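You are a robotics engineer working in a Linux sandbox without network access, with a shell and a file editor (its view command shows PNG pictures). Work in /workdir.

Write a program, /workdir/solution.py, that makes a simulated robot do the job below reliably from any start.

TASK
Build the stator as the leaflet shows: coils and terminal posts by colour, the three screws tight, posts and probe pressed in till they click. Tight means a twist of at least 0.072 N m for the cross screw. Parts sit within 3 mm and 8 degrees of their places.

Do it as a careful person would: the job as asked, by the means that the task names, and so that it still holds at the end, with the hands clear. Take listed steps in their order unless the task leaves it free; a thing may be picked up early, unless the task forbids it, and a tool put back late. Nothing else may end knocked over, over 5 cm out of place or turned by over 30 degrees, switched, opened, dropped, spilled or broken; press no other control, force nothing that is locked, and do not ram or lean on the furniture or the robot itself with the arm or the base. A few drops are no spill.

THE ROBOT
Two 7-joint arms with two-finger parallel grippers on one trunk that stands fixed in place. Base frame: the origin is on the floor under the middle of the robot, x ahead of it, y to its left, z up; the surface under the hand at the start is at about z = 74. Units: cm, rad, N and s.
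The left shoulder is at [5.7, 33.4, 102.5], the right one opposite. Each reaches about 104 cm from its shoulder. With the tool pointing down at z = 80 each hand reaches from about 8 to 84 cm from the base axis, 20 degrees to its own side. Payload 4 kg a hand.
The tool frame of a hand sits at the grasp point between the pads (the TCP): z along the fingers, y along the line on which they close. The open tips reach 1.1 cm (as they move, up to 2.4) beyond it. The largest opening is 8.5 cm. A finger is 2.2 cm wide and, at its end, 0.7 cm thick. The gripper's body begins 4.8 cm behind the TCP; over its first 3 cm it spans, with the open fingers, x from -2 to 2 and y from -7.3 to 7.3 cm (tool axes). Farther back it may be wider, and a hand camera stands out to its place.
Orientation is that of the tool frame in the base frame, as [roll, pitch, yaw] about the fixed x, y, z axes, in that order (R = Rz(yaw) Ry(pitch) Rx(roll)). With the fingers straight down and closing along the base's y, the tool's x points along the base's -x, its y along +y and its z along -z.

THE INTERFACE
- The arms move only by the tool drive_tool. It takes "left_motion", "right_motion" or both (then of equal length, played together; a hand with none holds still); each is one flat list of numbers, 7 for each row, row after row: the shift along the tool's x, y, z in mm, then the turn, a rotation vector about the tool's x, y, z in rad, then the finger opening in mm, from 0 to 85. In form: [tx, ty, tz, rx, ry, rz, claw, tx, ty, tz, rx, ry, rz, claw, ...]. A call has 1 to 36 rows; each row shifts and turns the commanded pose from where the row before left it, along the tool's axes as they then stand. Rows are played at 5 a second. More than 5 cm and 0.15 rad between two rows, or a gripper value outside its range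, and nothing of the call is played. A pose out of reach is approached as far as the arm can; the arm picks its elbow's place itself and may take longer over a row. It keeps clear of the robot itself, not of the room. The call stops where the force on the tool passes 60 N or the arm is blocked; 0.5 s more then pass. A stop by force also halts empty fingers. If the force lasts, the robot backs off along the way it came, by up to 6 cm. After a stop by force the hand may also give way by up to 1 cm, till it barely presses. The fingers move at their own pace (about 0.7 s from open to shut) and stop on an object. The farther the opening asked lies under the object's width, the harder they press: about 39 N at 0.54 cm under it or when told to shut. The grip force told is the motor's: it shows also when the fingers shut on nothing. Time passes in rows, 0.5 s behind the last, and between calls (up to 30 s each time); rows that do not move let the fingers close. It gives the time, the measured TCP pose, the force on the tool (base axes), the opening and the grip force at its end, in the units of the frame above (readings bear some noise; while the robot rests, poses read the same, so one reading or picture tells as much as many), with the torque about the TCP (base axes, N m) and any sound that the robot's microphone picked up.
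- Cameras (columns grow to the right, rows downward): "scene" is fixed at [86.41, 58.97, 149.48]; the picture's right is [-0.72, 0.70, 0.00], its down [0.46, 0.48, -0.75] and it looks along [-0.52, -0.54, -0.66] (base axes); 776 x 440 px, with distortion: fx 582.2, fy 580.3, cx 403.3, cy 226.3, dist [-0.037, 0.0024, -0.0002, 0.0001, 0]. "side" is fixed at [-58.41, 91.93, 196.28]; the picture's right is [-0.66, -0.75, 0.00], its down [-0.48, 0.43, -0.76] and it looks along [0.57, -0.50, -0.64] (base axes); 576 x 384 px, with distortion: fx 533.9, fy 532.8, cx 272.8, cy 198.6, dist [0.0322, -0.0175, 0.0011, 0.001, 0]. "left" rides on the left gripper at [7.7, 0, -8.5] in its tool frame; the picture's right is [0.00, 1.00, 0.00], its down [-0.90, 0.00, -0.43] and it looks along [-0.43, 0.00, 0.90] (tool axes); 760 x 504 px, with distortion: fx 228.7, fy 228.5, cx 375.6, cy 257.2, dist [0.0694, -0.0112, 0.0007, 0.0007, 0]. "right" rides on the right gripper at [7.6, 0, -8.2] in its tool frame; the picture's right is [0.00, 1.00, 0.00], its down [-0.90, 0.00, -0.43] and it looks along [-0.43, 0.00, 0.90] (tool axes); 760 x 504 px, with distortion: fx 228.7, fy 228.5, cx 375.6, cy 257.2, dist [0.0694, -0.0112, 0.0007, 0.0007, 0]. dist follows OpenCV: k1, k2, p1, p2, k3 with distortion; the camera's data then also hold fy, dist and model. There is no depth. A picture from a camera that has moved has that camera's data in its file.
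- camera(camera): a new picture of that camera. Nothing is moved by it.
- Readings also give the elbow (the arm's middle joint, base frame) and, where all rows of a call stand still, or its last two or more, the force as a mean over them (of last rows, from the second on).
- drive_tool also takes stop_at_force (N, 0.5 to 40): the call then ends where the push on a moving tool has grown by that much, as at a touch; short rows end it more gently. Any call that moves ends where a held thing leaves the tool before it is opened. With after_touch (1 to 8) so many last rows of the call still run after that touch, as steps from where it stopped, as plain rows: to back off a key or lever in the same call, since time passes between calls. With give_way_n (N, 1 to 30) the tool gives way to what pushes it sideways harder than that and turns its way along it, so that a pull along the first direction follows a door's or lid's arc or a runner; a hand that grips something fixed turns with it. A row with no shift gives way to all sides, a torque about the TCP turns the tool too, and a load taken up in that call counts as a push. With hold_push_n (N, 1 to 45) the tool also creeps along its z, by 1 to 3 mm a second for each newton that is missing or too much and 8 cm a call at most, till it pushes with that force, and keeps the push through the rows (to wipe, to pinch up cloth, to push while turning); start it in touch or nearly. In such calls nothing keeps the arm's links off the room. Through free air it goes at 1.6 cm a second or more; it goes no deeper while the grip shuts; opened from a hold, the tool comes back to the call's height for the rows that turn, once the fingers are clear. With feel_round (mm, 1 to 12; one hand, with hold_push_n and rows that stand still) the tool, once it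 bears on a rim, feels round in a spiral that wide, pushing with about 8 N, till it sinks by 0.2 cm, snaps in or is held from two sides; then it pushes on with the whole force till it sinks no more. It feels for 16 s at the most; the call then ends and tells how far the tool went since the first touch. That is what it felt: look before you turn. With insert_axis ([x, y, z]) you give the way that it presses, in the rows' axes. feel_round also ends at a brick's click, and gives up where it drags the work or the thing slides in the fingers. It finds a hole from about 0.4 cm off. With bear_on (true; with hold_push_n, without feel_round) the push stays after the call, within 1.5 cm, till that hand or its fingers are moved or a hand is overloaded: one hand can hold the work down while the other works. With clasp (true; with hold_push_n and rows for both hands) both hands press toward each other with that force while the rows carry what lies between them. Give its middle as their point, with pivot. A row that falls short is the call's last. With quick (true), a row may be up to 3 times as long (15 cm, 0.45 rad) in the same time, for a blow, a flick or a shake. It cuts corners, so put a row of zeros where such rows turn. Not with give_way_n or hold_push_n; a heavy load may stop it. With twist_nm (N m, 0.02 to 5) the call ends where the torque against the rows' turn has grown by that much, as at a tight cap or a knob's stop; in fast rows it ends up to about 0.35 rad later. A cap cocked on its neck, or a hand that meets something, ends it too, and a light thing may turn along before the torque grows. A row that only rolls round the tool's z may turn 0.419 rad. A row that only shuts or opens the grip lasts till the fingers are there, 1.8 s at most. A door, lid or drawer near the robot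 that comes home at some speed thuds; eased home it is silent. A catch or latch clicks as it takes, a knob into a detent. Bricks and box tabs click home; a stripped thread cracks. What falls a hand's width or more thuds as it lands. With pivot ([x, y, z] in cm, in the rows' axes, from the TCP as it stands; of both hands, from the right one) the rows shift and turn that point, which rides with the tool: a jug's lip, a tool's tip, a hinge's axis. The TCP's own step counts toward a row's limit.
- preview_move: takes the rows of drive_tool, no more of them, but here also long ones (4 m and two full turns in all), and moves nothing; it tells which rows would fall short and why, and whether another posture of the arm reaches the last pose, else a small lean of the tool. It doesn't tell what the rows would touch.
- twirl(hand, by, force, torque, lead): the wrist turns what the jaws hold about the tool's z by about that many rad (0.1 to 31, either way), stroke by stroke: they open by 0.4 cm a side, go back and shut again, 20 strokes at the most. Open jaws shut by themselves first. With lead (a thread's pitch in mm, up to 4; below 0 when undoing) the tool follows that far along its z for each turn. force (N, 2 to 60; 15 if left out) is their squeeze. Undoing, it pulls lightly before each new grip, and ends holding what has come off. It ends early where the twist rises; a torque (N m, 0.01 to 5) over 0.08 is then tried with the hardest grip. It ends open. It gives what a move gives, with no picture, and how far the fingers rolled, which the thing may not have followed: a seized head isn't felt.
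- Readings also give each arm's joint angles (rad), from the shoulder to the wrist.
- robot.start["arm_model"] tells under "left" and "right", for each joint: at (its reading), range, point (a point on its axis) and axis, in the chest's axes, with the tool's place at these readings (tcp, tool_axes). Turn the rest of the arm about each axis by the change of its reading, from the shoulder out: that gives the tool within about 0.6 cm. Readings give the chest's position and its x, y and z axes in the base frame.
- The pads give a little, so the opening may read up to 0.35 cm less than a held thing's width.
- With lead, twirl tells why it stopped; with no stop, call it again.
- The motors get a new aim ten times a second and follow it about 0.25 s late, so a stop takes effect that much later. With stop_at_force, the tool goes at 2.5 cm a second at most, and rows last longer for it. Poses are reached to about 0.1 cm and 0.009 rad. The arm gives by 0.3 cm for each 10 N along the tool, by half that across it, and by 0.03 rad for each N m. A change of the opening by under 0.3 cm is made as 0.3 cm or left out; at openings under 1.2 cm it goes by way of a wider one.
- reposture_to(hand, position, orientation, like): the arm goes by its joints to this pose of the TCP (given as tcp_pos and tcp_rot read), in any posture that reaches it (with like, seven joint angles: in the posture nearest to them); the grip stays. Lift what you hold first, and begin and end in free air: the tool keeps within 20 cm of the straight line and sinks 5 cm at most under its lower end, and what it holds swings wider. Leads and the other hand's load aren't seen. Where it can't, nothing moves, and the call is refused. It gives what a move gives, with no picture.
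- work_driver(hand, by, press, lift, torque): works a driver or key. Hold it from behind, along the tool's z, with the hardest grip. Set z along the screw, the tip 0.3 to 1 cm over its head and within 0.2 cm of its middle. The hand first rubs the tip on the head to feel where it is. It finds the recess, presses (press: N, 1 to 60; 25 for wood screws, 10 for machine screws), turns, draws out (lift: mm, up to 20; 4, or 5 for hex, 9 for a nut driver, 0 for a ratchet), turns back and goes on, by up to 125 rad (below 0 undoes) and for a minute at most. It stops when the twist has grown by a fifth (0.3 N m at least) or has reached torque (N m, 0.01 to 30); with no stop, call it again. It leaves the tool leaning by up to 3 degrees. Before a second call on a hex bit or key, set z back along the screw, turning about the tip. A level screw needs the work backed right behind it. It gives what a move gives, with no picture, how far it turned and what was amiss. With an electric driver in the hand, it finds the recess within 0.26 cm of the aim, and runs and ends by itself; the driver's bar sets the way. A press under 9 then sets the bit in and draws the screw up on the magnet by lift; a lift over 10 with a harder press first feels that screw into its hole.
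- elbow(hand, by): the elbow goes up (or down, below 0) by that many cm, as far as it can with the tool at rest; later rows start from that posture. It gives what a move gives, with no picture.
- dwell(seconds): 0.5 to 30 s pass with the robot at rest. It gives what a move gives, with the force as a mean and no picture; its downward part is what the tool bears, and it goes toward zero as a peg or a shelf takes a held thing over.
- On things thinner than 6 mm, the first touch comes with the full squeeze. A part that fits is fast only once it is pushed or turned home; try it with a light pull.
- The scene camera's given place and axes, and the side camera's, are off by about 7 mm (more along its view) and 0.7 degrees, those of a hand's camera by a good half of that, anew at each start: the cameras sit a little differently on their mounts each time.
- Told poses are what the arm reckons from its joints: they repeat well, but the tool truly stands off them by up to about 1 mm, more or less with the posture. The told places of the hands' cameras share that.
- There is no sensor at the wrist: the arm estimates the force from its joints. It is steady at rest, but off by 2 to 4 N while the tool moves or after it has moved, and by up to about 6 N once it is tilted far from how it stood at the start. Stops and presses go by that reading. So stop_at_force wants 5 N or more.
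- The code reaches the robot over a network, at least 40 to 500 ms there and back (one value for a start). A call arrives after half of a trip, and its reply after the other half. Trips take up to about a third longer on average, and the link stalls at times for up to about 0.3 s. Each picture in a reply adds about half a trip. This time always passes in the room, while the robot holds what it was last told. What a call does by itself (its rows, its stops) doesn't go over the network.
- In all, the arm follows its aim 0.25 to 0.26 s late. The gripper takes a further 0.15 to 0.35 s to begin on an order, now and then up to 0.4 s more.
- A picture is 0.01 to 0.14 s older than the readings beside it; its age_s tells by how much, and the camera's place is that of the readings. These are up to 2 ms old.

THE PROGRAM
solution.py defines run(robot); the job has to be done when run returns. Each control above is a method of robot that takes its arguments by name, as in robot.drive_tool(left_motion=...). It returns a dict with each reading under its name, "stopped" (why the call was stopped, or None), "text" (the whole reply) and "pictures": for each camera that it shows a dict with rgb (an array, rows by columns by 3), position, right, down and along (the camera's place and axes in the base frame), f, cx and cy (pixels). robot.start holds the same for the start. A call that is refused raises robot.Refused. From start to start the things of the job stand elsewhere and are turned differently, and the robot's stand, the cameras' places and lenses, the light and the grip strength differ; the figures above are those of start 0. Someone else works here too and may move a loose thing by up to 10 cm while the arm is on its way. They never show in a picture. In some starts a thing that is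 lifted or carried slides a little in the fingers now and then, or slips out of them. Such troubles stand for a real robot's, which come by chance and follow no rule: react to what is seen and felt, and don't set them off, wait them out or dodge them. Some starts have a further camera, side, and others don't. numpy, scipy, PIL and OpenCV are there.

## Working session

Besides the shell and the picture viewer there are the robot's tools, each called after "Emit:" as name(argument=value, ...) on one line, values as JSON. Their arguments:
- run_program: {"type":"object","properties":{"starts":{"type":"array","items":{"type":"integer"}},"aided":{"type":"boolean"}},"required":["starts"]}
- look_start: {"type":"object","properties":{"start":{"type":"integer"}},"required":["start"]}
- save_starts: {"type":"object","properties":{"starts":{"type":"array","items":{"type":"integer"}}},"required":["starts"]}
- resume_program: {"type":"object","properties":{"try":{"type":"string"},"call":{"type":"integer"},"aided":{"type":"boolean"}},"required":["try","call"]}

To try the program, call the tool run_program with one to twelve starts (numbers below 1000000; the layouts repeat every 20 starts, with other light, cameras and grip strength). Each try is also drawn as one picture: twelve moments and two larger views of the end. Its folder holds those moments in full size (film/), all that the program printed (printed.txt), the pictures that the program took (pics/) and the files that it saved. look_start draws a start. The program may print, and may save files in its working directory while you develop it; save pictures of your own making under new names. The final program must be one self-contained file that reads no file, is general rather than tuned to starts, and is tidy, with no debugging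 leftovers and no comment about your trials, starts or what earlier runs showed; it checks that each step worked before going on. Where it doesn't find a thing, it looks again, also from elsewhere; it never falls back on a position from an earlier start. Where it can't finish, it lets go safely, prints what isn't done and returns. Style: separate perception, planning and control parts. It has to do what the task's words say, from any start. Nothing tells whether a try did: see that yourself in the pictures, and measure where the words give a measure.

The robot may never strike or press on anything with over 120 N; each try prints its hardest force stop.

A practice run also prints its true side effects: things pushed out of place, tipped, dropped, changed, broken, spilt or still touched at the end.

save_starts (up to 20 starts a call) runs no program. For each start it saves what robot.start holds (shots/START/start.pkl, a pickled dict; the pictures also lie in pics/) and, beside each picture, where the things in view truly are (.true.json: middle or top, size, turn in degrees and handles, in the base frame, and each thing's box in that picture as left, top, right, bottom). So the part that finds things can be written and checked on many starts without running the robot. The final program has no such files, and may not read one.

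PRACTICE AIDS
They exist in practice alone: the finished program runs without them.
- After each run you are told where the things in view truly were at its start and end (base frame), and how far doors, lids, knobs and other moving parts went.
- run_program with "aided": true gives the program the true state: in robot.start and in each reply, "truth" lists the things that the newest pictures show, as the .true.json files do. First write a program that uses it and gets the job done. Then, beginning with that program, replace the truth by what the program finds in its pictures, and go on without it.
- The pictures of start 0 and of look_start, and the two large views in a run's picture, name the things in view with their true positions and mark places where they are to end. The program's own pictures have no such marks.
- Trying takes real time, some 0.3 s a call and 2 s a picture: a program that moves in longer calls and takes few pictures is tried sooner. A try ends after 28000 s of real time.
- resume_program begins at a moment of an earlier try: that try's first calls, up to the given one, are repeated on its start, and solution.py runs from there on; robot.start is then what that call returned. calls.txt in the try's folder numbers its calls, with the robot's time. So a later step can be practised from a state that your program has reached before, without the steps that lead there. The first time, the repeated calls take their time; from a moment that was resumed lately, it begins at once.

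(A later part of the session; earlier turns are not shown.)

```bash
cd /workdir; cat src/10_common.py src/20_views.py
```

```text
"""Builds the stator of the leaflet: six coils, the ring, three screws, three posts and the probe.

Units are cm, rad, N and s. Poses are 4 x 4 matrices, in the base frame unless said otherwise.
The file has five parts: geometry, perception, planning, control and the job.
"""
import contextlib
import copy
import itertools
import re
import warnings
from collections import Counter
from dataclasses import dataclass, replace
from functools import partial

import cv2
import numpy as np
from scipy.sparse.csgraph import dijkstra
from scipy.spatial.transform import Rotation

# ======================================================================================
# Geometry: poses, and the shapes of the hand and the parts
# ======================================================================================

UP = np.array([0.0, 0.0, 1.0])
DOWN = np.diag([-1.0, 1.0, -1.0])
rad = np.radians


def frame(axes=np.eye(3), origin=(0, 0, 0)):
    pose = np.eye(4)
    pose[:3, :3] = axes
    pose[:3, 3] = origin
    return pose


def shift(x=0.0, y=0.0, z=0.0):
    return frame(origin=(x, y, z))


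def turn(x=0.0, y=0.0, z=0.0):
    return frame(cv2.Rodrigues(np.array([x, y, z], float))[0])


def step(six):
    """The pose of a shift and a rotation vector."""
    return shift(*six[:3]) @ turn(*six[3:])


def upright(x, y, z, yaw=0.0):
    return shift(x, y, z) @ turn(z=yaw)


def raised(pose, height):
    return shift(z=height) @ pose


def about(pivot, motion):
    """A motion carried out around a point."""
    return shift(*pivot) @ motion @ shift(*-np.asarray(pivot))


def leaned(pose, pivot, toward, angle):
    """The pose tipped about a pivot, so that what is above the pivot comes nearer to a point."""
    return about(pivot, turn(*(angle * unit(np.cross(UP, toward - pivot))))) @ pose


def along(axis, origin, hint=UP):
    """A frame with its z along the axis and its x as near to the hint as can be."""
    z = unit(axis)
    if abs(z @ unit(hint)) > 0.999:
        hint = np.roll(hint, 1)
    y = unit(np.cross(z, hint))
    return frame(np.c_[np.cross(y, z), y, z], origin)


def inverse(pose):
    return frame(pose[:3, :3].T, -pose[:3, :3].T @ pose[:3, 3])


def apply(pose, points):
    return np.asarray(points, float) @ pose[:3, :3].T + pose[:3, 3]


def unit(vectors):
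    vectors = np.asarray(vectors, float)
    return vectors / np.maximum(np.linalg.norm(vectors, axis=-1, keepdims=True), 1e-9)


def polar(radius, angle, z=0.0):
    return np.stack(np.broadcast_arrays(radius * np.cos(angle), radius * np.sin(angle), z), -1)


def wrap(angle):
    return (angle + np.pi) % (2 * np.pi) - np.pi


def yaw_of(pose):
    return np.arctan2(pose[1, 0], pose[0, 0])


def distance(a, b):
    """Level distance between points."""
    return np.linalg.norm(np.asarray(a, float)[..., :2] - np.asarray(b, float)[..., :2], axis=-1)


def angle_between(a, b):
    return np.arccos(np.clip(unit(a) @ unit(b), -1, 1))


def rotation_between(a, b):
    """The rotation vector from pose a to pose b, in the axes of a."""
    return Rotation.from_matrix(a[:3, :3].T @ b[:3, :3]).as_rotvec()


def apart(a, b):
    """Distance and angle between two poses."""
    return np.linalg.norm(a[:3, 3] - b[:3, 3]), np.linalg.norm(rotation_between(a, b))


def between(a, b, count):
    """Evenly spaced poses after a, up to b."""
    rotation = rotation_between(a, b)
    return [shift(*(t * (b[:3, 3] - a[:3, 3]))) @ a @ turn(*(t * rotation))
            for t in np.arange(1, count + 1) / count]


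def solid(outline, low, high):
    """The planes (normal, offset) of an upright prism over a convex anticlockwise outline."""
    outline = np.asarray(outline, float)[:, :2]
    sides = np.roll(outline, -1, 0) - outline
    normals = unit(np.c_[sides[:, 1], -sides[:, 0], np.zeros(len(sides))])
    return np.c_[np.r_[normals, [-UP, UP]], np.r_[(normals[:, :2] * outline).sum(1), -low, high]]


def box(low, high):
    return solid([high[:2], (low[0], high[1]), low[:2], (high[0], low[1])], low[2], high[2])


def drum(centre, radius, low, high):
    return solid(centre + polar(1.02 * radius, np.arange(12) * np.pi / 6), low, high)


def placed(pose, solids):
    turned = [planes[:, :3] @ pose[:3, :3].T for planes in solids]
    return [np.c_[normals, planes[:, 3] + normals @ pose[:3, 3]] for normals, planes in zip(turned, solids)]


def place_balls(poses, balls):
    poses = np.reshape(poses, (-1, 4, 4))
    centres = balls[:, :3] @ poses[:, :3, :3].transpose(0, 2, 1) + poses[:, None, :3, 3]
    return np.concatenate([centres, np.broadcast_to(balls[:, 3:], centres.shape[:2] + (1,))], 2)


def room_from(solids, points):
    """About how far each point lies outside the nearest solid."""
    room = np.full(np.shape(points)[:-1], np.inf)
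    for planes in solids:
        room = np.minimum(room, (points @ planes[:, :3].T - planes[:, 3]).max(-1))
    return room


def crosses(solids, eye, points, slack=0.0):
    """Which lines from the eye to the points pass through a solid."""
    ways = np.asarray(points, float) - eye
    crossed = np.zeros(ways.shape[:-1], bool)
    for planes in solids:
        rates = ways @ planes[:, :3].T
        times = (planes[:, 3] + slack - planes[:, :3] @ eye) / np.where(np.abs(rates) < 1e-9, 1e-9, rates)
        entering = rates <= -1e-9
        crossed |= np.where(entering, times, 0).max(-1) < np.where(entering, 1, times).min(-1).clip(max=1)
    return crossed


PAD_HALF_WIDTH, PAD_THICKNESS, PAD_LENGTH, WIDEST = 1.1, 0.72, 3.75, 8.5


def fingertip(gap):
    """How far the tips reach beyond the TCP at an opening."""
    return 2.42 + 0.869 * (np.sqrt(5.715 ** 2 - (gap / 2 - 0.364) ** 2) - 5.703)


# The housing's frame lies on the bench under the stator's axis, with the probe's pillar on x.
# Seated coils share that axis; the seated ring shares the frame, lifted onto the pillars.
PLATE_HALF, PLATE_TOP, RIM_TOP, PILLAR_TOP = 7.3, 1.2, 3.86, 6.5
POCKETS = {"red": rad([0, 180]), "yellow": rad([60, 240]), "blue": rad([120, 300])}
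EARS, EAR_CIRCLE = rad([35, 145, 270]), 6.1
SOCKETS = {"blue": rad(90), "red": rad(210), "yellow": rad(330)}
SOCKET_CIRCLE, SOCKET_TOP = 4.4, 1.87
PROBE_HOLE = np.array([6.3, 0.0, 5.45])
RING_INNER, RING_OUTER, RING_TOP = 3.51, 5.21, 0.8
COIL_INNER, COIL_OUTER, COIL_TOP, PIN_CIRCLE, PIN_TOP = 2.04, 4.63, 5.17, 4.3, 6.2
COIL_MIDDLE = np.array([3.3, 0.0, 3.0])
# A coil's yoke and shoe: inner and outer radius, half angle, and the heights between which the caps lie.
YOKE = (3.89, COIL_OUTER, rad(26.6), (0, 0.55, 4.32, COIL_TOP))
SHOE = (COIL_INNER, 2.35, rad(24.5), (0, 0.6, 4.3, 4.95))
COIL_WIDTH, COIL_GRIP, COIL_SEAT = 2.77, 3.4, 1.3
RACK_LENGTH, RACK_WIDTH, RACK_TOP, RACK_FLOOR = 24.7, 3.4, 1.3, 0.4
RACK_HOLES = np.array([(3.6 * k, 0, RACK_TOP) for k in range(-3, 4)])
LEAFLET_WIDTH, LEAFLET_FOOT, LEAFLET_TOP = 42.0, np.array([-9.4, 0, 0]), np.array([5.4, 0, 26.5])
BENCH, BENCH_COLOUR = 74.0, (0.81, 1.0, 0.86)


@dataclass(frozen=True)
class Peg:
    """A turned part. Its frame has the origin at the tip and z towards the head.

    A section is (from, to, radius, material). Waist is where a hand grips it crosswise, and neck is
    how far the fingertips reach down when a hand takes it by the head. It lies with its middle
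    at a height above the bench, and tilted by lean.
    """
    name: str
    sections: tuple
    waist: float
    neck: float
    height: float = 0.7
    lean: float = 0.0

    @property
    def length(self):
        return self.sections[-1][1]

    @property
    def radius(self):
        return max(section[2] for section in self.sections)

    @property
    def middle(self):
        return np.array([0.0, 0.0, self.length / 2])

    def width(self, first, last):
        """The greatest diameter between two heights."""
        return 2 * max(radius for low, high, radius, _ in self.sections if low < last and high > first)


SCREW = Peg("screw", ((0, 1.6, 0.21, "steel"), (1.6, 2.0, 0.43, "steel")), -0.05, 1.4, 0.335, rad(9))
PROBE = Peg("probe", ((0, 2.4, 0.28, "steel"), (2.4, 3.0, 0.7, "steel"), (3.0, 5.4, 0.62, "green")), 1.05, 4.4)
POSTS = {colour: Peg(colour + " post", ((0, 0.9, 0.25, "brass"), (0.9, 2.5, 0.7, colour),
                                        (2.5, 2.75, 0.45, "brass"), (2.75, 3.4, 0.25, "brass")), -0.33, 1.35)
         for colour in SOCKETS}
DRIVER = Peg("screwdriver", ((0, 1.5, 0.27, "dark"), (1.5, 10.2, 0.27, "steel"), (10.2, 12.7, 1.33, "yellow"),
                             (12.7, 14.5, 1.36, "dark"), (14.5, 18.85, 1.62, "dark"), (18.85, 20.4, 1.68, "yellow")),
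             12.3, 13.8, 1.17, rad(3.3))


class Setback(Exception):
    """A step didn't work; it may be tried again."""


class Refusal(Setback):
    """The robot wouldn't make a move."""


class Missing(Setback):
    """A thing isn't anywhere to be seen."""


class Lost(Setback):
    """A thing has got away, from where it was last."""

    def __init__(self, thing):
        super().__init__(f"the {thing.kind.name} has got away")
        self.thing = thing


# ======================================================================================
# Perception: pictures, coarse search by colour, fine fit to edges
# ======================================================================================

CONTRASTS = {"red": (1, -0.7, -0.3), "yellow": (0.6, 0.4, -1), "brass": (0.6, 0.4, -1),
             "blue": (-0.7, -0.3, 1), "green": (-0.7, 1, -0.3), "copper": (1, -0.2, -0.6),
             "pale": (0.35, 0.35, 0.35), "dark": (-0.35, -0.35, -0.35), "grey": (0.6, -1.3, 0.6),
             "steel": (0, 0, 0)}


def ramp(values, zero, one):
    return np.clip((values - zero) / (one - zero), 0, 1)


def hand_solids(gap):
    """The parts of a hand that hide things from a camera, in the tool frame."""
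    tip, half = fingertip(gap), gap / 2
    finger = [((-1.1, half + 0.03, tip - PAD_LENGTH), (1.1, half + 0.67, tip - 0.35)),
              ((-0.7, half + 0.03, tip - 1), (0.7, half + 0.67, tip - 0.03)),
              ((-1.5, half + 0.1, tip - 6), (1.5, half + 2.3, tip - 3.3)),
              ((-2.0, half + 0.1, -9), (2.0, 7.4, tip - 4.9))]
    mirrored = [((a[0], -b[1], a[2]), (b[0], -a[1], b[2])) for a, b in finger]
    return [box(*corners) for corners in finger + mirrored + [((-3.8, -4.3, -16), (2.6, 4.3, -4.7))]]


class Mount:
    """Where a hand's camera sits on the tool as told, by how much that is off, and its white balance."""

    def __init__(self):
        self.readings, self.error, self.gains = [], np.zeros(6), np.ones(3, np.float32)

    def tool_for(self, camera, tool):
        """The tool's pose by way of the camera's, which is told more finely."""
        self.readings.append(inverse(tool) @ camera)
        mean = np.mean(self.readings, 0)
        return camera @ inverse(frame(Rotation.from_matrix(mean[:3, :3]).as_matrix(), mean[:3, 3]))


class View:
    """A picture from a hand's camera, with the means to relate it to the room."""

    def __init__(self, picture, tool, gap, mount):
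        axes = np.c_[picture["right"], picture["down"], picture["along"]]
        self.told = frame(Rotation.from_matrix(axes).as_matrix(), picture["position"])
        self.tool, self.gap, self.mount = mount.tool_for(self.told, tool), gap, mount
        self.screens = placed(self.tool, hand_solids(gap))
        self.rgb = np.asarray(picture["rgb"])
        self.size = np.array(self.rgb.shape[1::-1])
        self.focal = np.array([picture["f"], picture.get("fy", picture["f"])])
        self.centre = np.array([picture["cx"], picture["cy"]])
        self.distortion = np.array(picture.get("dist", np.zeros(5)), float)
        self.maps, self.mask = {}, None

    @property
    def image(self):
        if "image" not in self.maps:
            self.maps["image"] = brightened(self.rgb * self.mount.gains)
        return self.maps["image"]

    @property
    def camera(self):
        return self.told @ step(self.mount.error)

    @property
    def eye(self):
        return self.camera[:3, 3]

    def pixels(self, local):
        """Where points given in the camera's frame show; far off if they don't."""
        depth = np.maximum(local[..., 2], 1e-3)
        x, y = local[..., 0] / depth, local[..., 1] / depth
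        k1, k2, p1, p2, k3 = self.distortion
        squared = np.minimum(x * x + y * y, 4.0)
        scale = 1 + squared * (k1 + squared * (k2 + squared * k3))
        bent = np.stack([x * scale + 2 * p1 * x * y + p2 * (squared + 2 * x * x),
                         y * scale + 2 * p2 * x * y + p1 * (squared + 2 * y * y)], -1)
        return bent * self.focal + self.centre

    def project(self, points):
        return self.pixels(apply(inverse(self.camera), points))

    def rays(self, pixels):
        pixels = np.asarray(pixels, float)
        local = np.ones(pixels.shape[:-1] + (3,))
        local[..., :2] = (pixels - self.centre) / self.focal
        for _ in range(6):
            local[..., :2] += 0.85 * (pixels - self.pixels(local)) / self.focal
        return local @ self.camera[:3, :3].T

    def on_plane(self, pixels, height):
        rays = self.rays(pixels)
        return self.eye + rays * ((height - self.eye[2]) / np.minimum(rays[..., 2], -1e-3))[..., None]

    def behind(self, solids):
        """The same view, with more things in the way."""
        view = copy.copy(self)
        view.screens, view.mask = self.screens + list(solids), None
        return view

    def sees(self, points, slack=0.0):
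        """Which points lie in the picture with nothing in front of them."""
        pixels = self.project(points)
        return ((pixels > 3) & (pixels < self.size - 4)).all(-1) & ~crosses(self.screens, self.eye, points, slack)

    @property
    def clear(self):
        """Which pixels look past all that is in the way."""
        if self.mask is None:
            self.mask = 1 - self.covered(self.screens, 4, 0.08)
        return self.mask

    def covered(self, solids, stride, slack):
        """Which pixels show some solids."""
        pixels = np.stack(np.meshgrid(*(np.arange((stride - 1) / 2, n, stride) for n in self.size)), -1)
        hit = crosses(solids, self.eye, self.eye + 90 * self.rays(pixels), slack)
        return cv2.resize(hit.astype(np.uint8), tuple(self.size), interpolation=cv2.INTER_NEAREST)

    def against(self, solids):
        """The same view, with some solids passing for bench."""
        view, covered = self.behind(solids), self.covered(solids, 2, 0.1) > 0
        bench, steel = self.material("bench"), self.material("steel")
        view.mask = self.clear
        view.maps = {**self.maps, "bench": np.where(covered, 255, bench),
                     "steel": np.where(covered, np.minimum(steel, 110), steel)}
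        return view

    def material(self, name):
        """How much each pixel looks like a material, from 0 to 255."""
        if name not in self.maps:
            self.maps.update({key: (255 * values).astype(np.uint8)
                              for key, values in material_maps(self.image).items()})
        return self.maps[name]

    def shows(self, name, pixels):
        """How much some pixels look like a material, from 0 to 1; "not ..." is the opposite."""
        if name.startswith("not "):
            return 1 - self.shows(name[4:], pixels)
        return self.sample(self.material(name), pixels) / 255

    def sample(self, image, pixels, method=cv2.INTER_LINEAR):
        flat = np.clip(pixels, -10, 5000).astype(np.float32).reshape(-1, 2)
        padded = np.resize(flat, (-(-len(flat) // 256), 256, 2))
        values = cv2.remap(image, padded, None, method, borderMode=cv2.BORDER_REPLICATE)
        return values.reshape((-1,) + image.shape[2:])[:len(flat)].reshape(pixels.shape[:-1] + image.shape[2:])


def greenness(image):
    return 1 - (image[..., 0] + image[..., 2]) / (2 * image[..., 1] + 1)


def brightened(rgb):
    """The picture, smoothed, and made brighter if the bench looks dim."""
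    image = cv2.GaussianBlur(rgb.astype(np.float32), (0, 0), 0.5)
    pixels = image[::6, ::6].reshape(-1, 3)
    bench = pixels[(np.abs(greenness(pixels) - 0.2) < 0.1) & (pixels.argmax(1) == 1), 1]
    return image * float(np.clip(175 / np.median(bench), 1, 1.5)) if len(bench) > 500 else image


def material_maps(image):
    hue, saturation, value = cv2.split(cv2.cvtColor(image, cv2.COLOR_RGB2HSV))
    green = greenness(image)

    def hued(middle, half):
        return ramp(np.abs((hue - middle + 180) % 360 - 180), half + 8, half) * ramp(value, 35, 65)

    vivid = ramp(saturation, 0.25, 0.42)
    bench = (ramp(np.abs(hue - 135), 60, 45) * ramp(green, 0.06, 0.12) * ramp(green, 0.42, 0.34)
             * ramp(value, 50, 80))
    grey = ramp(saturation, 0.3, 0.18) * ramp(green, 0.12, 0.06)
    glaring = hued(62, 16) * ramp(saturation, 0.15, 0.25) * ramp(value, 215, 240)
    return {"red": hued(358, 10) * vivid, "yellow": np.maximum(hued(52, 9) * vivid, glaring),
            "blue": hued(214, 14) * vivid,
            "green": hued(130, 16) * ramp(green, 0.32, 0.42), "copper": hued(22, 11) * vivid,
            "brass": np.maximum(hued(48, 18) * ramp(saturation, 0.1, 0.25), 0.4 * grey), "bench": bench, "grey": grey,
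            "pale": ramp(value, 160, 205) * grey, "dark": ramp(value, 150, 115) * (1 - bench),
            "steel": ramp(saturation, 0.3, 0.2) * ramp(green, 0.15, 0.08)}


@dataclass
class Pattern:
    """Groups of points on a part with the material that shows there; a search starts at the anchors."""
    anchor: str
    anchors: np.ndarray
    marks: list
    yaws: int = 36

    @property
    def size(self):
        return max(np.abs(points[:, :2]).max() for _, points in self.marks)

    def placed(self, pose):
        """The marks of a part that has a pose."""
        return [(material, apply(pose, points)) for material, points in self.marks]


def agreement(views, pattern, places, floor):
    """How well a pattern fits at each place (x, y, yaw) on a floor, from 0 to 1."""
    cos, sin = np.cos(places[:, 2:]), np.sin(places[:, 2:])
    logs = []
    for material, points in pattern.marks:
        x, y, z = np.transpose(points)
        spots = np.stack(np.broadcast_arrays(
            places[:, :1] + cos * x - sin * y, places[:, 1:2] + sin * x + cos * y, floor + z), -1)
        seen = matched = 0
        for view in views:
            pixels = view.project(spots)
            clear = 1.0 * view.sample(view.clear, pixels) * ((pixels > 0) & (pixels < view.size)).all(-1)
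            seen, matched = seen + clear, matched + clear * view.shows(material, pixels)
        values = (matched + 0.3 * np.maximum(1 - seen, 0)) / np.maximum(seen, 1)
        logs.append(np.log(0.04 + 0.96 * values.mean(1)))
    return np.exp(np.mean(logs, 0))


def climb(views, pattern, place, floor, stride=0.4):
    """The best place near a given one, with its agreement."""
    moves = np.array(list(itertools.product((0, -1, 1), repeat=3)), float)
    moves[:, 2] /= pattern.size
    while True:
        places = place + stride * moves
        scores = agreement(views, pattern, places, floor)
        best = np.argmax(scores)
        if scores[best] > scores[0] + 1e-3:
            place = places[best]
        elif stride > 0.06:
            stride /= 2
        else:
            return scores[0], place


def search(view, pattern, floor, allowed, most=1):
    """The best places of a pattern in a view, as (agreement, pose), best first."""
    rows, columns = np.nonzero(view.material(pattern.anchor) * view.clear > 127)
    spots = view.on_plane(np.c_[columns, rows], floor + pattern.anchors[0, 2])
    spots = spots[allowed(spots)]
    if not len(spots):
        return []
    for cell in (0.35, 0.5, 0.7, 1.0, 1.4, 2.0, 2.8):
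        _, groups, counts = np.unique(np.floor(spots[:, :2] / cell), axis=0, return_inverse=True,
                                      return_counts=True)
        if len(counts) * len(pattern.anchors) <= 350:
            break
    spots = np.c_[[np.bincount(groups.ravel(), spots[:, k]) / counts for k in (0, 1)]].T
    yaws = np.arange(pattern.yaws) * 2 * np.pi / pattern.yaws
    places = np.concatenate([np.c_[spots - apply(turn(z=yaw), anchor)[:2], np.full(len(spots), yaw)]
                             for yaw in yaws for anchor in pattern.anchors])
    scores = agreement([view], pattern, places, floor)
    climbed = []
    for _ in range(4 + 3 * most):
        best = np.argmax(scores)
        if scores[best] < 0.15:
            break
        climbed.append(climb([view], pattern, places[best], floor))
        scores[(distance(places, places[best]) < pattern.size / 3)
               & (np.abs(wrap(places[:, 2] - places[best, 2])) < 0.6)] = 0
    found = []
    for score, (x, y, yaw) in sorted(climbed, key=lambda pair: -pair[0]):
        if all(distance((x, y), pose[:3, 3]) > 0.7 * pattern.size for _, pose in found):
            found.append((score, upright(x, y, floor, yaw)))
    return found[:most]


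@dataclass
class Edges:
    """Points on edges. Seen along its tangent, each has its material on the left."""
    points: np.ndarray
    tangents: np.ndarray
    contrasts: np.ndarray

    def __getitem__(self, chosen):
        return Edges(self.points[chosen], self.tangents[chosen], self.contrasts[chosen])

    def moved(self, pose):
        return Edges(apply(pose, self.points), self.tangents @ pose[:3, :3].T, self.contrasts)


def joined(edges):
    return Edges(*(np.concatenate([getattr(part, name) for part in edges])
                   for name in ("points", "tangents", "contrasts")))


def arc(material, centre, radius, count, first=0.0, last=2 * np.pi):
    angles = first + (np.arange(count) + 0.5) / count * (last - first)
    return Edges(centre + polar(radius, angles), polar(np.sign(last - first), angles + np.pi / 2),
                 np.tile(CONTRASTS[material], (count, 1)))


def line(material, first, last, count):
    first, last = np.asarray(first, float), np.asarray(last, float)
    return Edges(first + (np.arange(count)[:, None] + 0.5) / count * (last - first),
                 np.tile(unit(last - first), (count, 1)), np.tile(CONTRASTS[material], (count, 1)))


def find_edges(view, pixels, normals, contrasts, reach):
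    """How far along each normal the likeliest edge lies, in pixels, and how sure that is."""
    offsets = np.arange(-reach - 1, reach + 1.01, 0.5)
    profiles = view.sample(view.image, pixels[:, None] + offsets[:, None] * normals[:, None], cv2.INTER_CUBIC)
    drops = profiles[:, :-2] - profiles[:, 2:]
    response = np.where(contrasts.any(1)[:, None], (drops * contrasts[:, None]).sum(2),
                        0.6 * np.linalg.norm(drops, axis=2))
    middle, offsets = response[:, 1:-1], offsets[2:-2]
    peaks = np.maximum(middle, 0) * (middle >= response[:, :-2]) * (middle >= response[:, 2:])
    best = np.argmax(peaks * np.exp(-0.5 * (offsets / reach) ** 2), 1)
    rows = np.arange(len(best))
    before, at, after = (response[rows, best + k] for k in range(3))
    fraction = np.clip(0.5 * (before - after) / np.minimum(before - 2 * at + after, -1e-6), -1, 1)
    return offsets[best] + 0.5 * fraction, ramp(peaks[rows, best], 3, 16)


def refine(sightings, spreads, reaches, first=0.0):
    """Finds the numbers that lay outlines onto the edges in pictures.

    A sighting is (view, outline, placing, hidden): placing maps the numbers to the outline's pose in the
    camera's frame, and hidden says whether hands can hide it. Spreads tell how far from zero the numbers
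    may be, and first where to begin. Gives the numbers and the share of edge points that then fit.
    """
    spreads = np.asarray(spreads, float)
    free = np.flatnonzero(spreads)
    numbers, share = np.zeros(len(spreads)) + first, 0.0
    for reach in reaches:
        slopes, offsets, weights = [], [], []
        for view, outline, placing, hidden in sightings:
            pose = placing(numbers)
            edges = outline(inverse(pose)[:3, 3])
            if hidden:
                edges = edges[view.sees(apply(view.camera @ pose, edges.points), 0.04)]
            if not len(edges.points):
                continue
            pixels = view.pixels(apply(pose, edges.points))
            tangents = unit(view.pixels(apply(pose, edges.points + 0.01 * edges.tangents)) - pixels)
            normals = tangents[:, ::-1] * [-1, 1]
            nudged = [view.pixels(apply(placing(numbers + 1e-4 * np.eye(len(numbers))[k]), edges.points))
                      for k in free]
            slopes.append(((np.array(nudged) - pixels) * normals).sum(2).T / 1e-4)
            offset, weight = find_edges(view, pixels, normals, edges.contrasts, reach)
            offsets.append(offset)
            weights.append(weight)
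        if sum(map(len, offsets)) < 6:
            return numbers, 0.0
        slopes, offsets, weights = map(np.concatenate, (slopes, offsets, weights))
        prior, change = np.diag((0.7 / spreads[free]) ** 2), np.zeros(len(free))
        for scale in np.geomspace(reach, 0.15 + 0.15 * reach, 8):
            robust = weights / (1 + ((offsets - slopes @ change) / scale) ** 2)
            system = slopes.T @ (slopes * robust[:, None]) + prior
            change = np.linalg.solve(system, slopes.T @ (robust * offsets) - prior @ numbers[free])
        numbers[free] += change
        share = np.mean(weights * (np.abs(offsets - slopes @ change) < 0.9))
    return numbers, share


@dataclass
class Fit:
    """A pose, and the share of an outline's points that lie on edges in it."""
    pose: np.ndarray
    share: float


def fit(views, outline, pose, spreads, reaches=(5, 3, 2, 1.5), pivot=None):
    """Moves a pose, along and about the pivot's axes, till its outline fits the views."""
    pivot = shift(*pose[:3, 3]) if pivot is None else pivot
    rest = inverse(pivot) @ pose
    sightings = [(view, outline, lambda six, lead=inverse(view.camera) @ pivot: lead @ step(six) @ rest, True)
                 for view in views]
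    six, share = refine(sightings, spreads, reaches)
    return Fit(pivot @ step(six) @ rest, share)
```

```bash
cd /workdir; cat src/22_shapes.py; cat src/42_lookout.py
```

```text
# An outline gives the edges of a thing, in its own frame, as they show from an eye in that frame.

def faces_eye(edges, eye):
    """For the edges of a top face: whether the wall below them can be seen."""
    return (np.cross(edges.tangents, UP) * (eye - edges.points)).sum(1) > 0


def silhouette(edges, eye, depth):
    """A top face's edges, moved to the wall's foot where the wall shows."""
    return Edges(edges.points - depth * faces_eye(edges, eye)[:, None] * UP, edges.tangents, edges.contrasts)


def lit_top(edges, eye):
    """A coloured top face's edges; against its own wall it stands out only by being brighter."""
    return Edges(edges.points, edges.tangents,
                 np.where(faces_eye(edges, eye)[:, None], CONTRASTS["pale"], edges.contrasts))


def sector(material, inner, outer, height, first, last, count):
    return joined([arc(material, height * UP, outer, count, first, last),
                   arc(material, height * UP, inner, count, last, first),
                   line(material, polar(inner, first, height), polar(outer, first, height), 3),
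                   line(material, polar(outer, last, height), polar(inner, last, height), 3)])


def plate_outline(eye):
    """What shows of the housing at every stage."""
    edges = [arc("pale", PROBE_HOLE, 0.8, 16), arc("dark", PROBE_HOLE, 0.3, 8)]
    for quarter in range(4):
        ends = apply(turn(z=quarter * np.pi / 2), [[PLATE_HALF, -5, PLATE_TOP], [PLATE_HALF, 5, PLATE_TOP]])
        edges.append(silhouette(line("grey", *ends, 8), eye, PLATE_TOP))
    return joined(edges)


def housing_outline(eye):
    edges = [plate_outline(eye), arc("pale", 2.56 * UP, 1.8, 24)]
    for centre in polar(EAR_CIRCLE, EARS, PILLAR_TOP):
        edges += [arc("pale", centre, 0.7, 20), arc("dark", centre, 0.26, 10)]
    for colour, angles in POCKETS.items():
        for angle in angles:
            edges += [sector(colour, 4.67, 5.31, RIM_TOP, angle - rad(11.9), angle + rad(11.9), 3),
                      arc("pale", RIM_TOP * UP, 5.31, 6, angle + rad(14), angle + rad(46)),
                      arc("pale", RIM_TOP * UP, 4.67, 6, angle + rad(46), angle + rad(14))]
    return joined(edges)


def ring_outline(eye):
    top = RING_TOP * UP
    walls = [arc("dark", top, RING_INNER, 30, 2 * np.pi, 0)]
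    edges = []
    for angle in EARS:
        walls += [arc("dark", top, RING_OUTER, 5, angle + rad(a), angle + rad(a + 22)) for a in (16, 76)]
        walls.append(arc("dark", polar(EAR_CIRCLE, angle, RING_TOP), 0.8, 10, angle - 1.4, angle + 1.4))
    for colour, angle in SOCKETS.items():
        centre = polar(SOCKET_CIRCLE, angle, SOCKET_TOP)
        edges += [lit_top(arc(colour, centre, 0.755, 18), eye), arc("dark", centre, 0.267, 10)]
    for centre in polar(PIN_CIRCLE, np.arange(6) * np.pi / 3, RING_TOP + 0.02):
        edges.append(arc("copper", centre, 0.52, 12))
    return joined(edges + [silhouette(joined(walls), eye, RING_TOP)])


def coil_outline(colour):
    """The coloured caps of yoke and shoe; towards the winding only their tops stand out."""
    caps, tops = [], []
    for open_side, wound_side, top, depth, half, count in ((COIL_OUTER, 3.89, COIL_TOP, 0.85, rad(26.6), 14),
                                                           (COIL_INNER, 2.35, 4.95, 0.65, -rad(24.5), 8)):
        ends = [line(colour, polar(wound_side, -half, top), polar(open_side, -half, top), 6),
                line(colour, polar(open_side, half, top), polar(wound_side, half, top), 6)]
        caps.append((joined([arc(colour, top * UP, open_side, count, -half, half)] + ends), depth))
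        tops.append(arc(colour, top * UP, wound_side, count, half, -half))
    return lambda eye: joined([lit_top(joined(tops), eye)] + [silhouette(cap, eye, depth) for cap, depth in caps])


def bow(inner, outer, half):
    """The corners of a piece of a ring, anticlockwise."""
    fan = np.linspace(-half, half, 4)
    return np.r_[polar(outer, fan), polar(inner, fan[::-1])]


COIL_CORNERS = np.r_[bow(*YOKE[:3]), bow(*SHOE[:3])]


def prism_edges(material, corners, low, high, free, eye):
    """The border of what shows of an upright prism. Free tells which of its foot and top aren't covered."""
    following = np.roll(corners, -1, 0)
    walls = 1 * ((np.cross(following - corners, UP) * (eye - corners)).sum(1) > 0)
    foot, top = free[0] and eye[2] < low, free[1] and eye[2] > high
    lines = [(a + low * UP, b + low * UP, wall - foot) for a, b, wall in zip(corners, following, walls)]
    lines += [(a + high * UP, b + high * UP, top - wall) for a, b, wall in zip(corners, following, walls)]
    lines += [(a + low * UP, a + high * UP, sense) for a, sense in zip(corners, np.roll(walls, 1) - walls)]
    return joined([line(material, *(a, b)[::sense], int(2 + 2.5 * np.linalg.norm(b - a)))
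                   for a, b, sense in lines if sense])


def toppled_outline(colour):
    """A coil's four caps and its pin, as they show from any side."""
    body = [box((2.3, -0.95, 0.3), (3.85, 0.95, 4.7))]
    for inner, outer, half, heights in (YOKE, SHOE):
        body += [solid(bow(inner, outer, half)[[k, k + 1, 6 - k, 7 - k]], 0, heights[3]) for k in range(3)]
    pin = circle(0.17, 4, 0) + polar(PIN_CIRCLE, 0)
    caps = [(bow(*shape), *heights[k:k + 2], (k == 0, k == 2)) for *shape, heights in (YOKE, SHOE) for k in (0, 2)]
    hulls = [solid(corners[[0, 1, 2, 3, 4, 7]], low, high) for corners, low, high, _ in caps]

    def outline(eye):
        edges = [prism_edges("brass", pin, COIL_TOP + 0.15, PIN_TOP, (False, True), eye)] * 3
        for cap, twin in zip(caps, np.roll(hulls, 2, 0)):
            border = prism_edges(colour, *cap, eye)
            edges.append(border[~crosses([twin], eye, 2 * border.points - eye, 0.05)])
        edges = joined(edges)
        return edges[~crosses(body, eye, edges.points + 0.15 * unit(eye - edges.points))]
    return outline


def peg_outline(peg):
    def outline(eye):
        sight = unit(peg.middle - eye)
        side = unit(np.cross(sight, UP))
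        lengthwise = np.cross(side, sight)
        parts = []
        for index, (first, last, radius, material) in enumerate(peg.sections):
            count = int(2 + 6 * (last - first))
            across = np.arctan2(side[1], side[0])
            sense = np.sign(np.cross(UP, side) @ lengthwise) * np.pi
            edges = joined([line(material, radius * side + first * UP, radius * side + last * UP, count),
                            line(material, last * UP - radius * side, first * UP - radius * side, count),
                            arc(material, last * UP, radius, int(3 + 10 * radius), across, across + sense),
                            arc(material, first * UP, radius, int(3 + 10 * radius), across + sense,
                                across + 2 * sense)])
            keep = np.ones(len(edges.points), bool)
            for other, (low, high, wide, stuff) in enumerate(peg.sections):
                if other != index and ((other - index) * sight[2] < 0 or stuff == material):
                    half = np.sqrt(np.maximum(wide ** 2 - (edges.points @ side) ** 2, 0))
                    place, bulge = edges.points @ lengthwise, half * abs(sight[2]) + 0.03
                    keep &= ~((half > 0.05) & (place > low * lengthwise[2] - bulge)
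                              & (place < high * lengthwise[2] + bulge))
            parts.append(edges[keep])
        return joined(parts)
    return outline


def driver_outline(eye):
    """The driver's edges, but for where it is pointed or rounded."""
    edges = peg_outline(DRIVER)(eye)
    heights = edges.points[:, 2]
    return edges[~np.any([(low < heights) & (heights < high)
                          for low, high in ((-1, 0.5), (10.1, 11), (12.75, 14.8), (19.5, 21))], 0)]


def bit_outline(eye):
    """The end of the driver's shaft, which looks dark from the hand that holds it."""
    radius, toward = DRIVER.sections[0][2], np.arctan2(eye[1], eye[0])
    side = polar(radius, toward + np.pi / 2)
    return joined([line("dark", side + 0.6 * UP, side + 5 * UP, 12), line("dark", 5 * UP - side, 0.6 * UP - side, 12),
                   arc("dark", 0.5 * UP, radius, 8, toward - 0.8, toward + 0.8)])


def rack_outline(eye):
    corners = np.array([(1, 1, 0), (-1, 1, 0), (-1, -1, 0), (1, -1, 0)]) * [RACK_LENGTH / 2, RACK_WIDTH / 2, 0]
    corners[:, 2] = RACK_TOP
    sides = [line("pale", corners[k], corners[k + 1], 16) for k in (0, 2)]
    return joined(sides + [arc("dark", hole, 0.22, 8) for hole in RACK_HOLES])


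def leaflet_outline(eye):
    corners = on_leaflet((0, 0.5), (1, -1))[[2, 0, 1, 3]]
    return joined([line("pale", corners[k], corners[k + 1], count) for k, count in enumerate((8, 30, 8))])


def pads_outline(gap):
    tip, half = fingertip(gap), gap / 2 + 0.03
    corners = [((1.1, half + 0.12, tip - 0.373), (1.1, half + 0.55, tip - 0.373), 4),
               ((1.1, half + 0.637, tip - 0.6), (1.1, half + 0.637, tip - 1.15), 5),
               ((-0.6, half, tip), (0.6, half, tip), 6),
               ((-1.11, half, tip - 3.5), (-1.11, half, tip - 0.8), 14)]
    mirror = np.array([1, -1, 1])
    edges = joined([line("dark", last, first, count) for first, last, count in corners]
                   + [line("dark", mirror * first, mirror * last, count) for first, last, count in corners])
    return lambda eye: edges


def grid(xs, ys, z):
    return np.array([(x, y, z) for x in xs for y in ys], float)


def circle(radius, count, z):
    return polar(radius, np.arange(count) * 2 * np.pi / count, z)


def around(centres, radius, count=4):
    return (np.reshape(centres, (-1, 1, 3)) + circle(radius, count, 0)).reshape(-1, 3)


def housing_pattern():
    tops = np.r_[polar(EAR_CIRCLE, EARS, PILLAR_TOP), [PROBE_HOLE]]
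    marks = [("pale", around(top, 0.48)) for top in tops]
    marks += [("grey", polar(8.4, rad([45, 135, 315]), PLATE_TOP)), ("not pale", around(tops, 1.1))]
    for colour, angles in POCKETS.items():
        marks += [(colour, polar(5.0, angle + rad([-6, 0, 6]), RIM_TOP)) for angle in angles]
    return Pattern("blue", polar(5.0, POCKETS["blue"], RIM_TOP), marks, 72)


def ring_pattern():
    marks = [(colour, around(polar(SOCKET_CIRCLE, angle, SOCKET_TOP), 0.5)) for colour, angle in SOCKETS.items()]
    marks += [("dark", polar(PIN_CIRCLE, rad([30, 150, 270]), RING_TOP)),
              ("dark", polar(5.6, EARS, RING_TOP)),
              ("copper", around(circle(PIN_CIRCLE, 6, RING_TOP), 0.38))]
    return Pattern("blue", polar(SOCKET_CIRCLE, SOCKETS["blue"], SOCKET_TOP)[None], marks, 72)


def coil_pattern(colour):
    fan = rad(np.linspace(-22, 22, 5))
    beside = np.r_[polar(4.3, rad([-38, 38]), COIL_TOP), polar(2.2, rad([-50, 50]), 4.95),
                   polar(5.6, fan[::2], COIL_TOP), polar(1.0, fan[2:3], 4.95)]
    marks = [(colour, polar(4.26, fan[:2], COIL_TOP)), (colour, polar(4.26, fan[3:], COIL_TOP)),
             (colour, polar(2.2, fan, 4.95)), ("not " + colour, beside),
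             ("copper", polar(3.1, fan[1:4], 4.7)), ("not bench", polar(3.3, 0, np.array([1.0, 2.5, 4.0])))]
    return Pattern(colour, polar(4.26, 0, COIL_TOP)[None], marks)


def toppled(down):
    """A coil's pose on the bench, below its middle, when it lies on the side at an angle. Its pin is towards x."""
    pose = turn(y=np.pi / 2) @ turn(z=-down) @ shift(*-COIL_MIDDLE)
    return raised(pose, -apply(pose, COIL_CORNERS)[:, 2].min())


def toppled_pattern(colour, down):
    """The caps with the iron between them, on what faces up, and the pin on one end only."""
    pose, marks = toppled(down), []
    for inner, outer, half, heights in (YOKE, SHOE):
        skin = np.r_[polar(inner, half * np.linspace(-0.8, 0.8, 5)), polar(outer, half * np.linspace(-0.8, 0.8, 5)),
                     polar((inner + outer) / 2, np.array([-half, half]))]
        skin = skin[np.argsort(-apply(pose, skin)[:, 2])[:4]]
        if apply(pose, skin)[:, 2].max() > 1.4:
            marks += [(colour, skin + np.mean(cap) * UP) for cap in (heights[2:], heights[:2])]
            iron = np.concatenate([skin + z * UP for z in (1.1, 2.5, 3.8)])
            marks += [("not bench", iron), ("not " + colour, iron)]
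    pin = polar(PIN_CIRCLE, 0, np.array([5.7, 5.95]))
    marks += [("not bench", pin), ("bench", polar(PIN_CIRCLE, rad([-15, 0, 15]), -1.2))]
    marks = [(material, apply(pose, points)) for material, points in marks]
    return Pattern(colour, marks[0][1].mean(0)[None], marks)


def lying(peg):
    """A lying peg's pose in a frame on the bench below its middle, with x towards its head."""
    return shift(z=peg.height) @ turn(y=np.pi / 2 - peg.lean) @ shift(z=-peg.length / 2)


def peg_pattern(peg):
    marks, beside = [], []
    for first, last, radius, material in peg.sections:
        lengths = first + (last - first) * np.array([0.2, 0.5, 0.8])
        marks.append((material, [(0, y * radius, z) for z in lengths for y in (-0.5, 0, 0.5)]))
        beside += [(0, y * (radius + 0.35), lengths[1]) for y in (-1, 1)]
    main = max(peg.sections, key=lambda section: (section[1] - section[0]) * section[2])[3]
    marks += [("bench", beside), ("bench", [(0, 0, -0.55), (0, 0, peg.length + 0.7)]), ("not " + main, beside)]
    marks = [(material, apply(lying(peg), points)) for material, points in marks]
    anchor = next(points.mean(0) for material, points in marks if material == main)
    return Pattern(main, anchor[None], marks, 24)


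def upended_pattern():
    """A screw that stands on its head."""
    head, beside = circle(0.27, 8, 0.4), circle(0.8, 12, 0.2)
    return Pattern("steel", 0.6 * UP[None], [("steel", head), ("steel", np.array([[1.0], [1.4], [1.8]]) * UP),
                                             ("bench", beside), ("not steel", beside)], 1)


def driver_pattern():
    def strip(heights, sides):
        return apply(lying(DRIVER), [(0, y, z) for z in heights for y in sides])

    marks = [("yellow", strip((10.9, 11.9), (-0.7, 0, 0.7))), ("dark", strip((13.9, 15.8, 17.8), (-0.9, 0, 0.9))),
             ("yellow", strip((19.8,), (-0.9, 0, 0.9))), ("bench", strip((1, 4, 7), (-1.0, 1.0))),
             ("not dark", strip((11.4, 16), (-2.6, 2.6))), ("not bench", strip((0.9, 3, 5.5, 8), (0,)))]
    return Pattern("yellow", marks[0][1].mean(0)[None], marks, 60)


def rack_pattern():
    lengths = np.linspace(-1, 1, 9) * (RACK_LENGTH / 2 - 0.6)
    marks = [("pale", grid(half, (-1.1, 1.1), RACK_TOP)) for half in (lengths[:2], lengths[2:7], lengths[7:])]
    marks += [("bench", grid(lengths, (y,), 0.6)) for y in (-2.9, 2.9)]
    marks += [("not pale", grid((x,), (-1, 0, 1), 0.6)) for x in (-14.6, 14.6)]
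    return Pattern("pale", np.array([[0, 0, RACK_TOP]]), marks, 60)


def on_leaflet(ups, sides):
    """Points on the leaflet's face: a share of the way up, and a share of the way to either side."""
    return np.array([LEAFLET_FOOT + up * (LEAFLET_TOP - LEAFLET_FOOT) + [0, side * LEAFLET_WIDTH / 2, 0]
                     for up in ups for side in sides])


def leaflet_pattern():
    across = np.linspace(-0.9, 0.9, 7)
    marks = [("pale", on_leaflet((0.04,), across)), ("bench", on_leaflet((0,), across) - [1.3, 0, 0])]
    for side in (-1, 1):
        marks += [("pale", on_leaflet((0.05, 0.2, 0.4), (0.94 * side,))),
                  ("bench", on_leaflet((0.02, 0.06), (1.08 * side,)))]
    return Pattern("pale", marks[0][1], marks)


SURVEY = ((38, 12), (62, 12), (62, 42), (36, 45))


class Lookout:
    """Takes the hands' cameras to where things can be seen."""

    def __init__(self, mover):
        self.mover, self.rig, self.scene = mover, mover.rig, mover.scene
        self.hint, self.visits, self.inspections, self.deadline = None, Counter(), 0, np.inf

    def survey(self):
        """Looks over the bench with both hands' cameras and calibrates them."""
        views = []
        for arm in self.rig.arms:
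            arm.glide(raised(arm.pose, max(105 - arm.pose[2, 3], 0)), claw=2.0)
        for arm, side in zip(self.rig.arms, (1, -1)):
            for x, y in SURVEY:
                self.mover.send(arm, shift(x, side * y, 105) @ frame(DOWN))
                views.append(arm.look())
            calibrate_colours(views[-4:])
            calibrate_by_pads(views[-4::2])
        self.scene.things.clear()
        self.scene.find_leaflet(views)
        self.scene.take_in(views, BIG_TO_SMALL)
        housing, levels = self.find(HOUSING)[0], []
        for arm in self.rig.arms[::-1]:
            levels.append(self.feel_bench(arm))
            stances = viewpoints(arm, self.mover.planner(arm), housing.middle + 4 * UP, 12)
            close = [self.view_from(stance) for stance in views_all_round(stances, arm.joints[6])]
            housing.pose = calibrate_by_housing(close, raised(housing.pose, levels[-1] - housing.pose[2, 3]))
            note("calibrated", arm.name, arm.mount.error, housing.pose[:3, 3], np.degrees(yaw_of(housing.pose)), len(close))
        self.scene.bench, self.scene.surveyed = np.mean(levels), True
        self.scene.find_leaflet(views)

    def feel_bench(self, arm):
        """The height at which an arm's fingertips meet the bench."""
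        tip, housing = fingertip(arm.gap) * UP, self.scene.housing.middle
        for spot in self.mover.over_bare_bench(arm, tip, CARRY, lambda spots: distance(spots, housing)
                                               + 0.3 * distance(spots, arm.kinematics.shoulder)):
            height = arm.touch(shift(*spot - apply(arm.pose, tip)) @ arm.pose, 1.0, -1.2)
            note("bench", arm.name, spot, round(height, 2), arm.gap)
            arm.rise(HOVER)
            if abs(height) < 0.7:
                return spot[2] + height
        raise Setback("the bench can't be felt")

    def view_from(self, stance):
        self.mover.go_over(stance, 0)
        return stance.arm.look()

    def look_at(self, target, depth, side=None):
        """A view down on a point, if possible from one of three sides, else from the handiest."""
        stances = [replace(stance, cost=stance.cost + 10 * (side not in (None, k // 4))) for arm in self.rig.arms
                   for k, stance in enumerate(viewpoints(arm, self.mover.planner(arm), target, depth))]
        return self.view_from(self.mover.handiest(stances))

    def search(self, kind, looks, enough):
        """Looks about the bench, beginning near the hint, until there is enough of a kind."""
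        spots = grid(np.arange(26, 90, 14), np.arange(-70, 71, 14), self.scene.bench)
        spots = spots[self.scene.on_bench(spots, 6) > 0.3]
        hint = spots.mean(0) if self.hint is None else self.hint
        for _ in range(looks):
            if enough():
                return
            spot = min(spots, key=lambda spot: distance(spot, hint) + 45 * self.visits[tuple(spot)])
            self.visits[tuple(spot)] += 1
            self.scene.strays.add(kind)
            try:
                view = self.look_at(spot, 18, sum(self.visits.values()) % 3)
            except Setback:
                continue
            self.scene.take_in([view], [kind, *self.scene.missing()])
            note("searched", kind.name, spot, [(t.middle, round(t.score, 2)) for t in self.scene.loose(kind)])

    def find(self, kind):
        """The things of a kind that lie about; at least one."""
        self.search(kind, 80, lambda: self.scene.loose(kind) or self.rig.clock > self.deadline)
        if not self.scene.loose(kind) or self.rig.clock > self.deadline:
            raise Missing(f"no {kind.name} is to be had")
        return self.scene.loose(kind)

    def find_head(self, kind):
        """Finds pegs, and looks at a lying post until it is plain which of its ends is the head."""
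        for _ in range(5):
            peg = self.find(kind)[0]
            if not peg.has_like_ends or peg.lead > 0.1:
                break
            self.inspect(peg)
            note("lead", peg.lead, peg.pose[:3, 2])
        return self.find(kind)

    def follow(self, thing):
        """Looks for a thing that has got away."""
        self.hint, self.visits = thing.middle, Counter()
        others = self.scene.loose(thing.kind)[:self.scene.wanted(thing.kind) - 1]
        self.scene.things = [other for other in self.scene.things if other.kind is not thing.kind] + others
        self.search(thing.kind, 8, lambda: thing.kind not in self.scene.missing())

    def confirm(self, view, thing):
        """Finds a thing again in a close view, or else notes where it was expected. Missing things may be there too."""
        found = self.scene.check(view, thing)
        self.scene.take_in([view], self.scene.missing())
        if not found:
            self.hint = thing.middle
        return found

    def inspect(self, thing):
        """Takes a close look at a thing, from another side each time. Tells whether it is there."""
        self.inspections += 1
        return self.confirm(self.look_at(thing.middle, 12, self.inspections % 3), thing)

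    def review_housing(self):
        """Looks at the housing from above, and again until it is where it is thought to be."""
        for depth in (16, 24, 14):
            if self.scene.check_housing(self.look_at(self.scene.housing.middle + 4 * UP, depth)):
                break

    def check_load(self, arm, view):
        """Sees how a coil or the ring sits in the fingers."""
        kind = arm.load.kind
        found = in_fingers(view, kind, arm.load.pose)
        note("in hand", kind.name, round(found.share, 2), apply(found.pose, kind.middle) - arm.load.middle, rotation_between(arm.load.pose, found.pose) * 57.3)
        if found.share < 0.35:
            raise Setback(f"the {kind.name} sits badly in the fingers")
        arm.load.pose = found.pose
        note_truth(self.rig, arm.held)

    def check_housing(self, arm, view):
        """Checks the housing's place in a view past an arm's load. If it isn't there, the arm looks from higher up."""
        if not self.scene.check_housing(view.behind(arm.held.solids)):
            arm.rise(HOVER)
            self.scene.check_housing(arm.look().behind(arm.held.solids))
            raise Setback("the housing has been moved")
        note("housing", self.scene.housing.middle, self.scene.ring and self.scene.ring.pose[:2, 3])

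    def check_seat(self, arm, kind, seat):
        """Looks at a part just let go at its seat. Gives None if it lies there, else the pose that it has."""
        for side in (None, 0, 1, 2):
            try:
                view = arm.look() if side is None else self.look_at(self.scene.housing.middle + 5 * UP, 10, side)
            except Setback:
                continue
            self.scene.check_housing(view.behind(placed(self.scene.housing.pose @ seat, kind.solids)))
            pose = self.scene.housing.pose @ seat
            found = in_seat(view, kind, pose)
            off = inverse(pose) @ found.pose
            note("seated", round(found.share, 2), apply(off, kind.middle) - kind.middle, rotation_between(pose, found.pose) * 57.3)
            note_truth(self.rig, Thing(kind, pose))
            if found.share > 0.5:
                height, tilt = apply(off, kind.middle)[2] - kind.middle[2], angle_between(off[:3, 2], UP)
                slack = 1 if kind is RING else 2
                return None if height < 0.45 * slack and tilt < 0.06 * slack else found.pose
        raise Lost(Thing(kind, self.scene.housing.pose @ seat))
```

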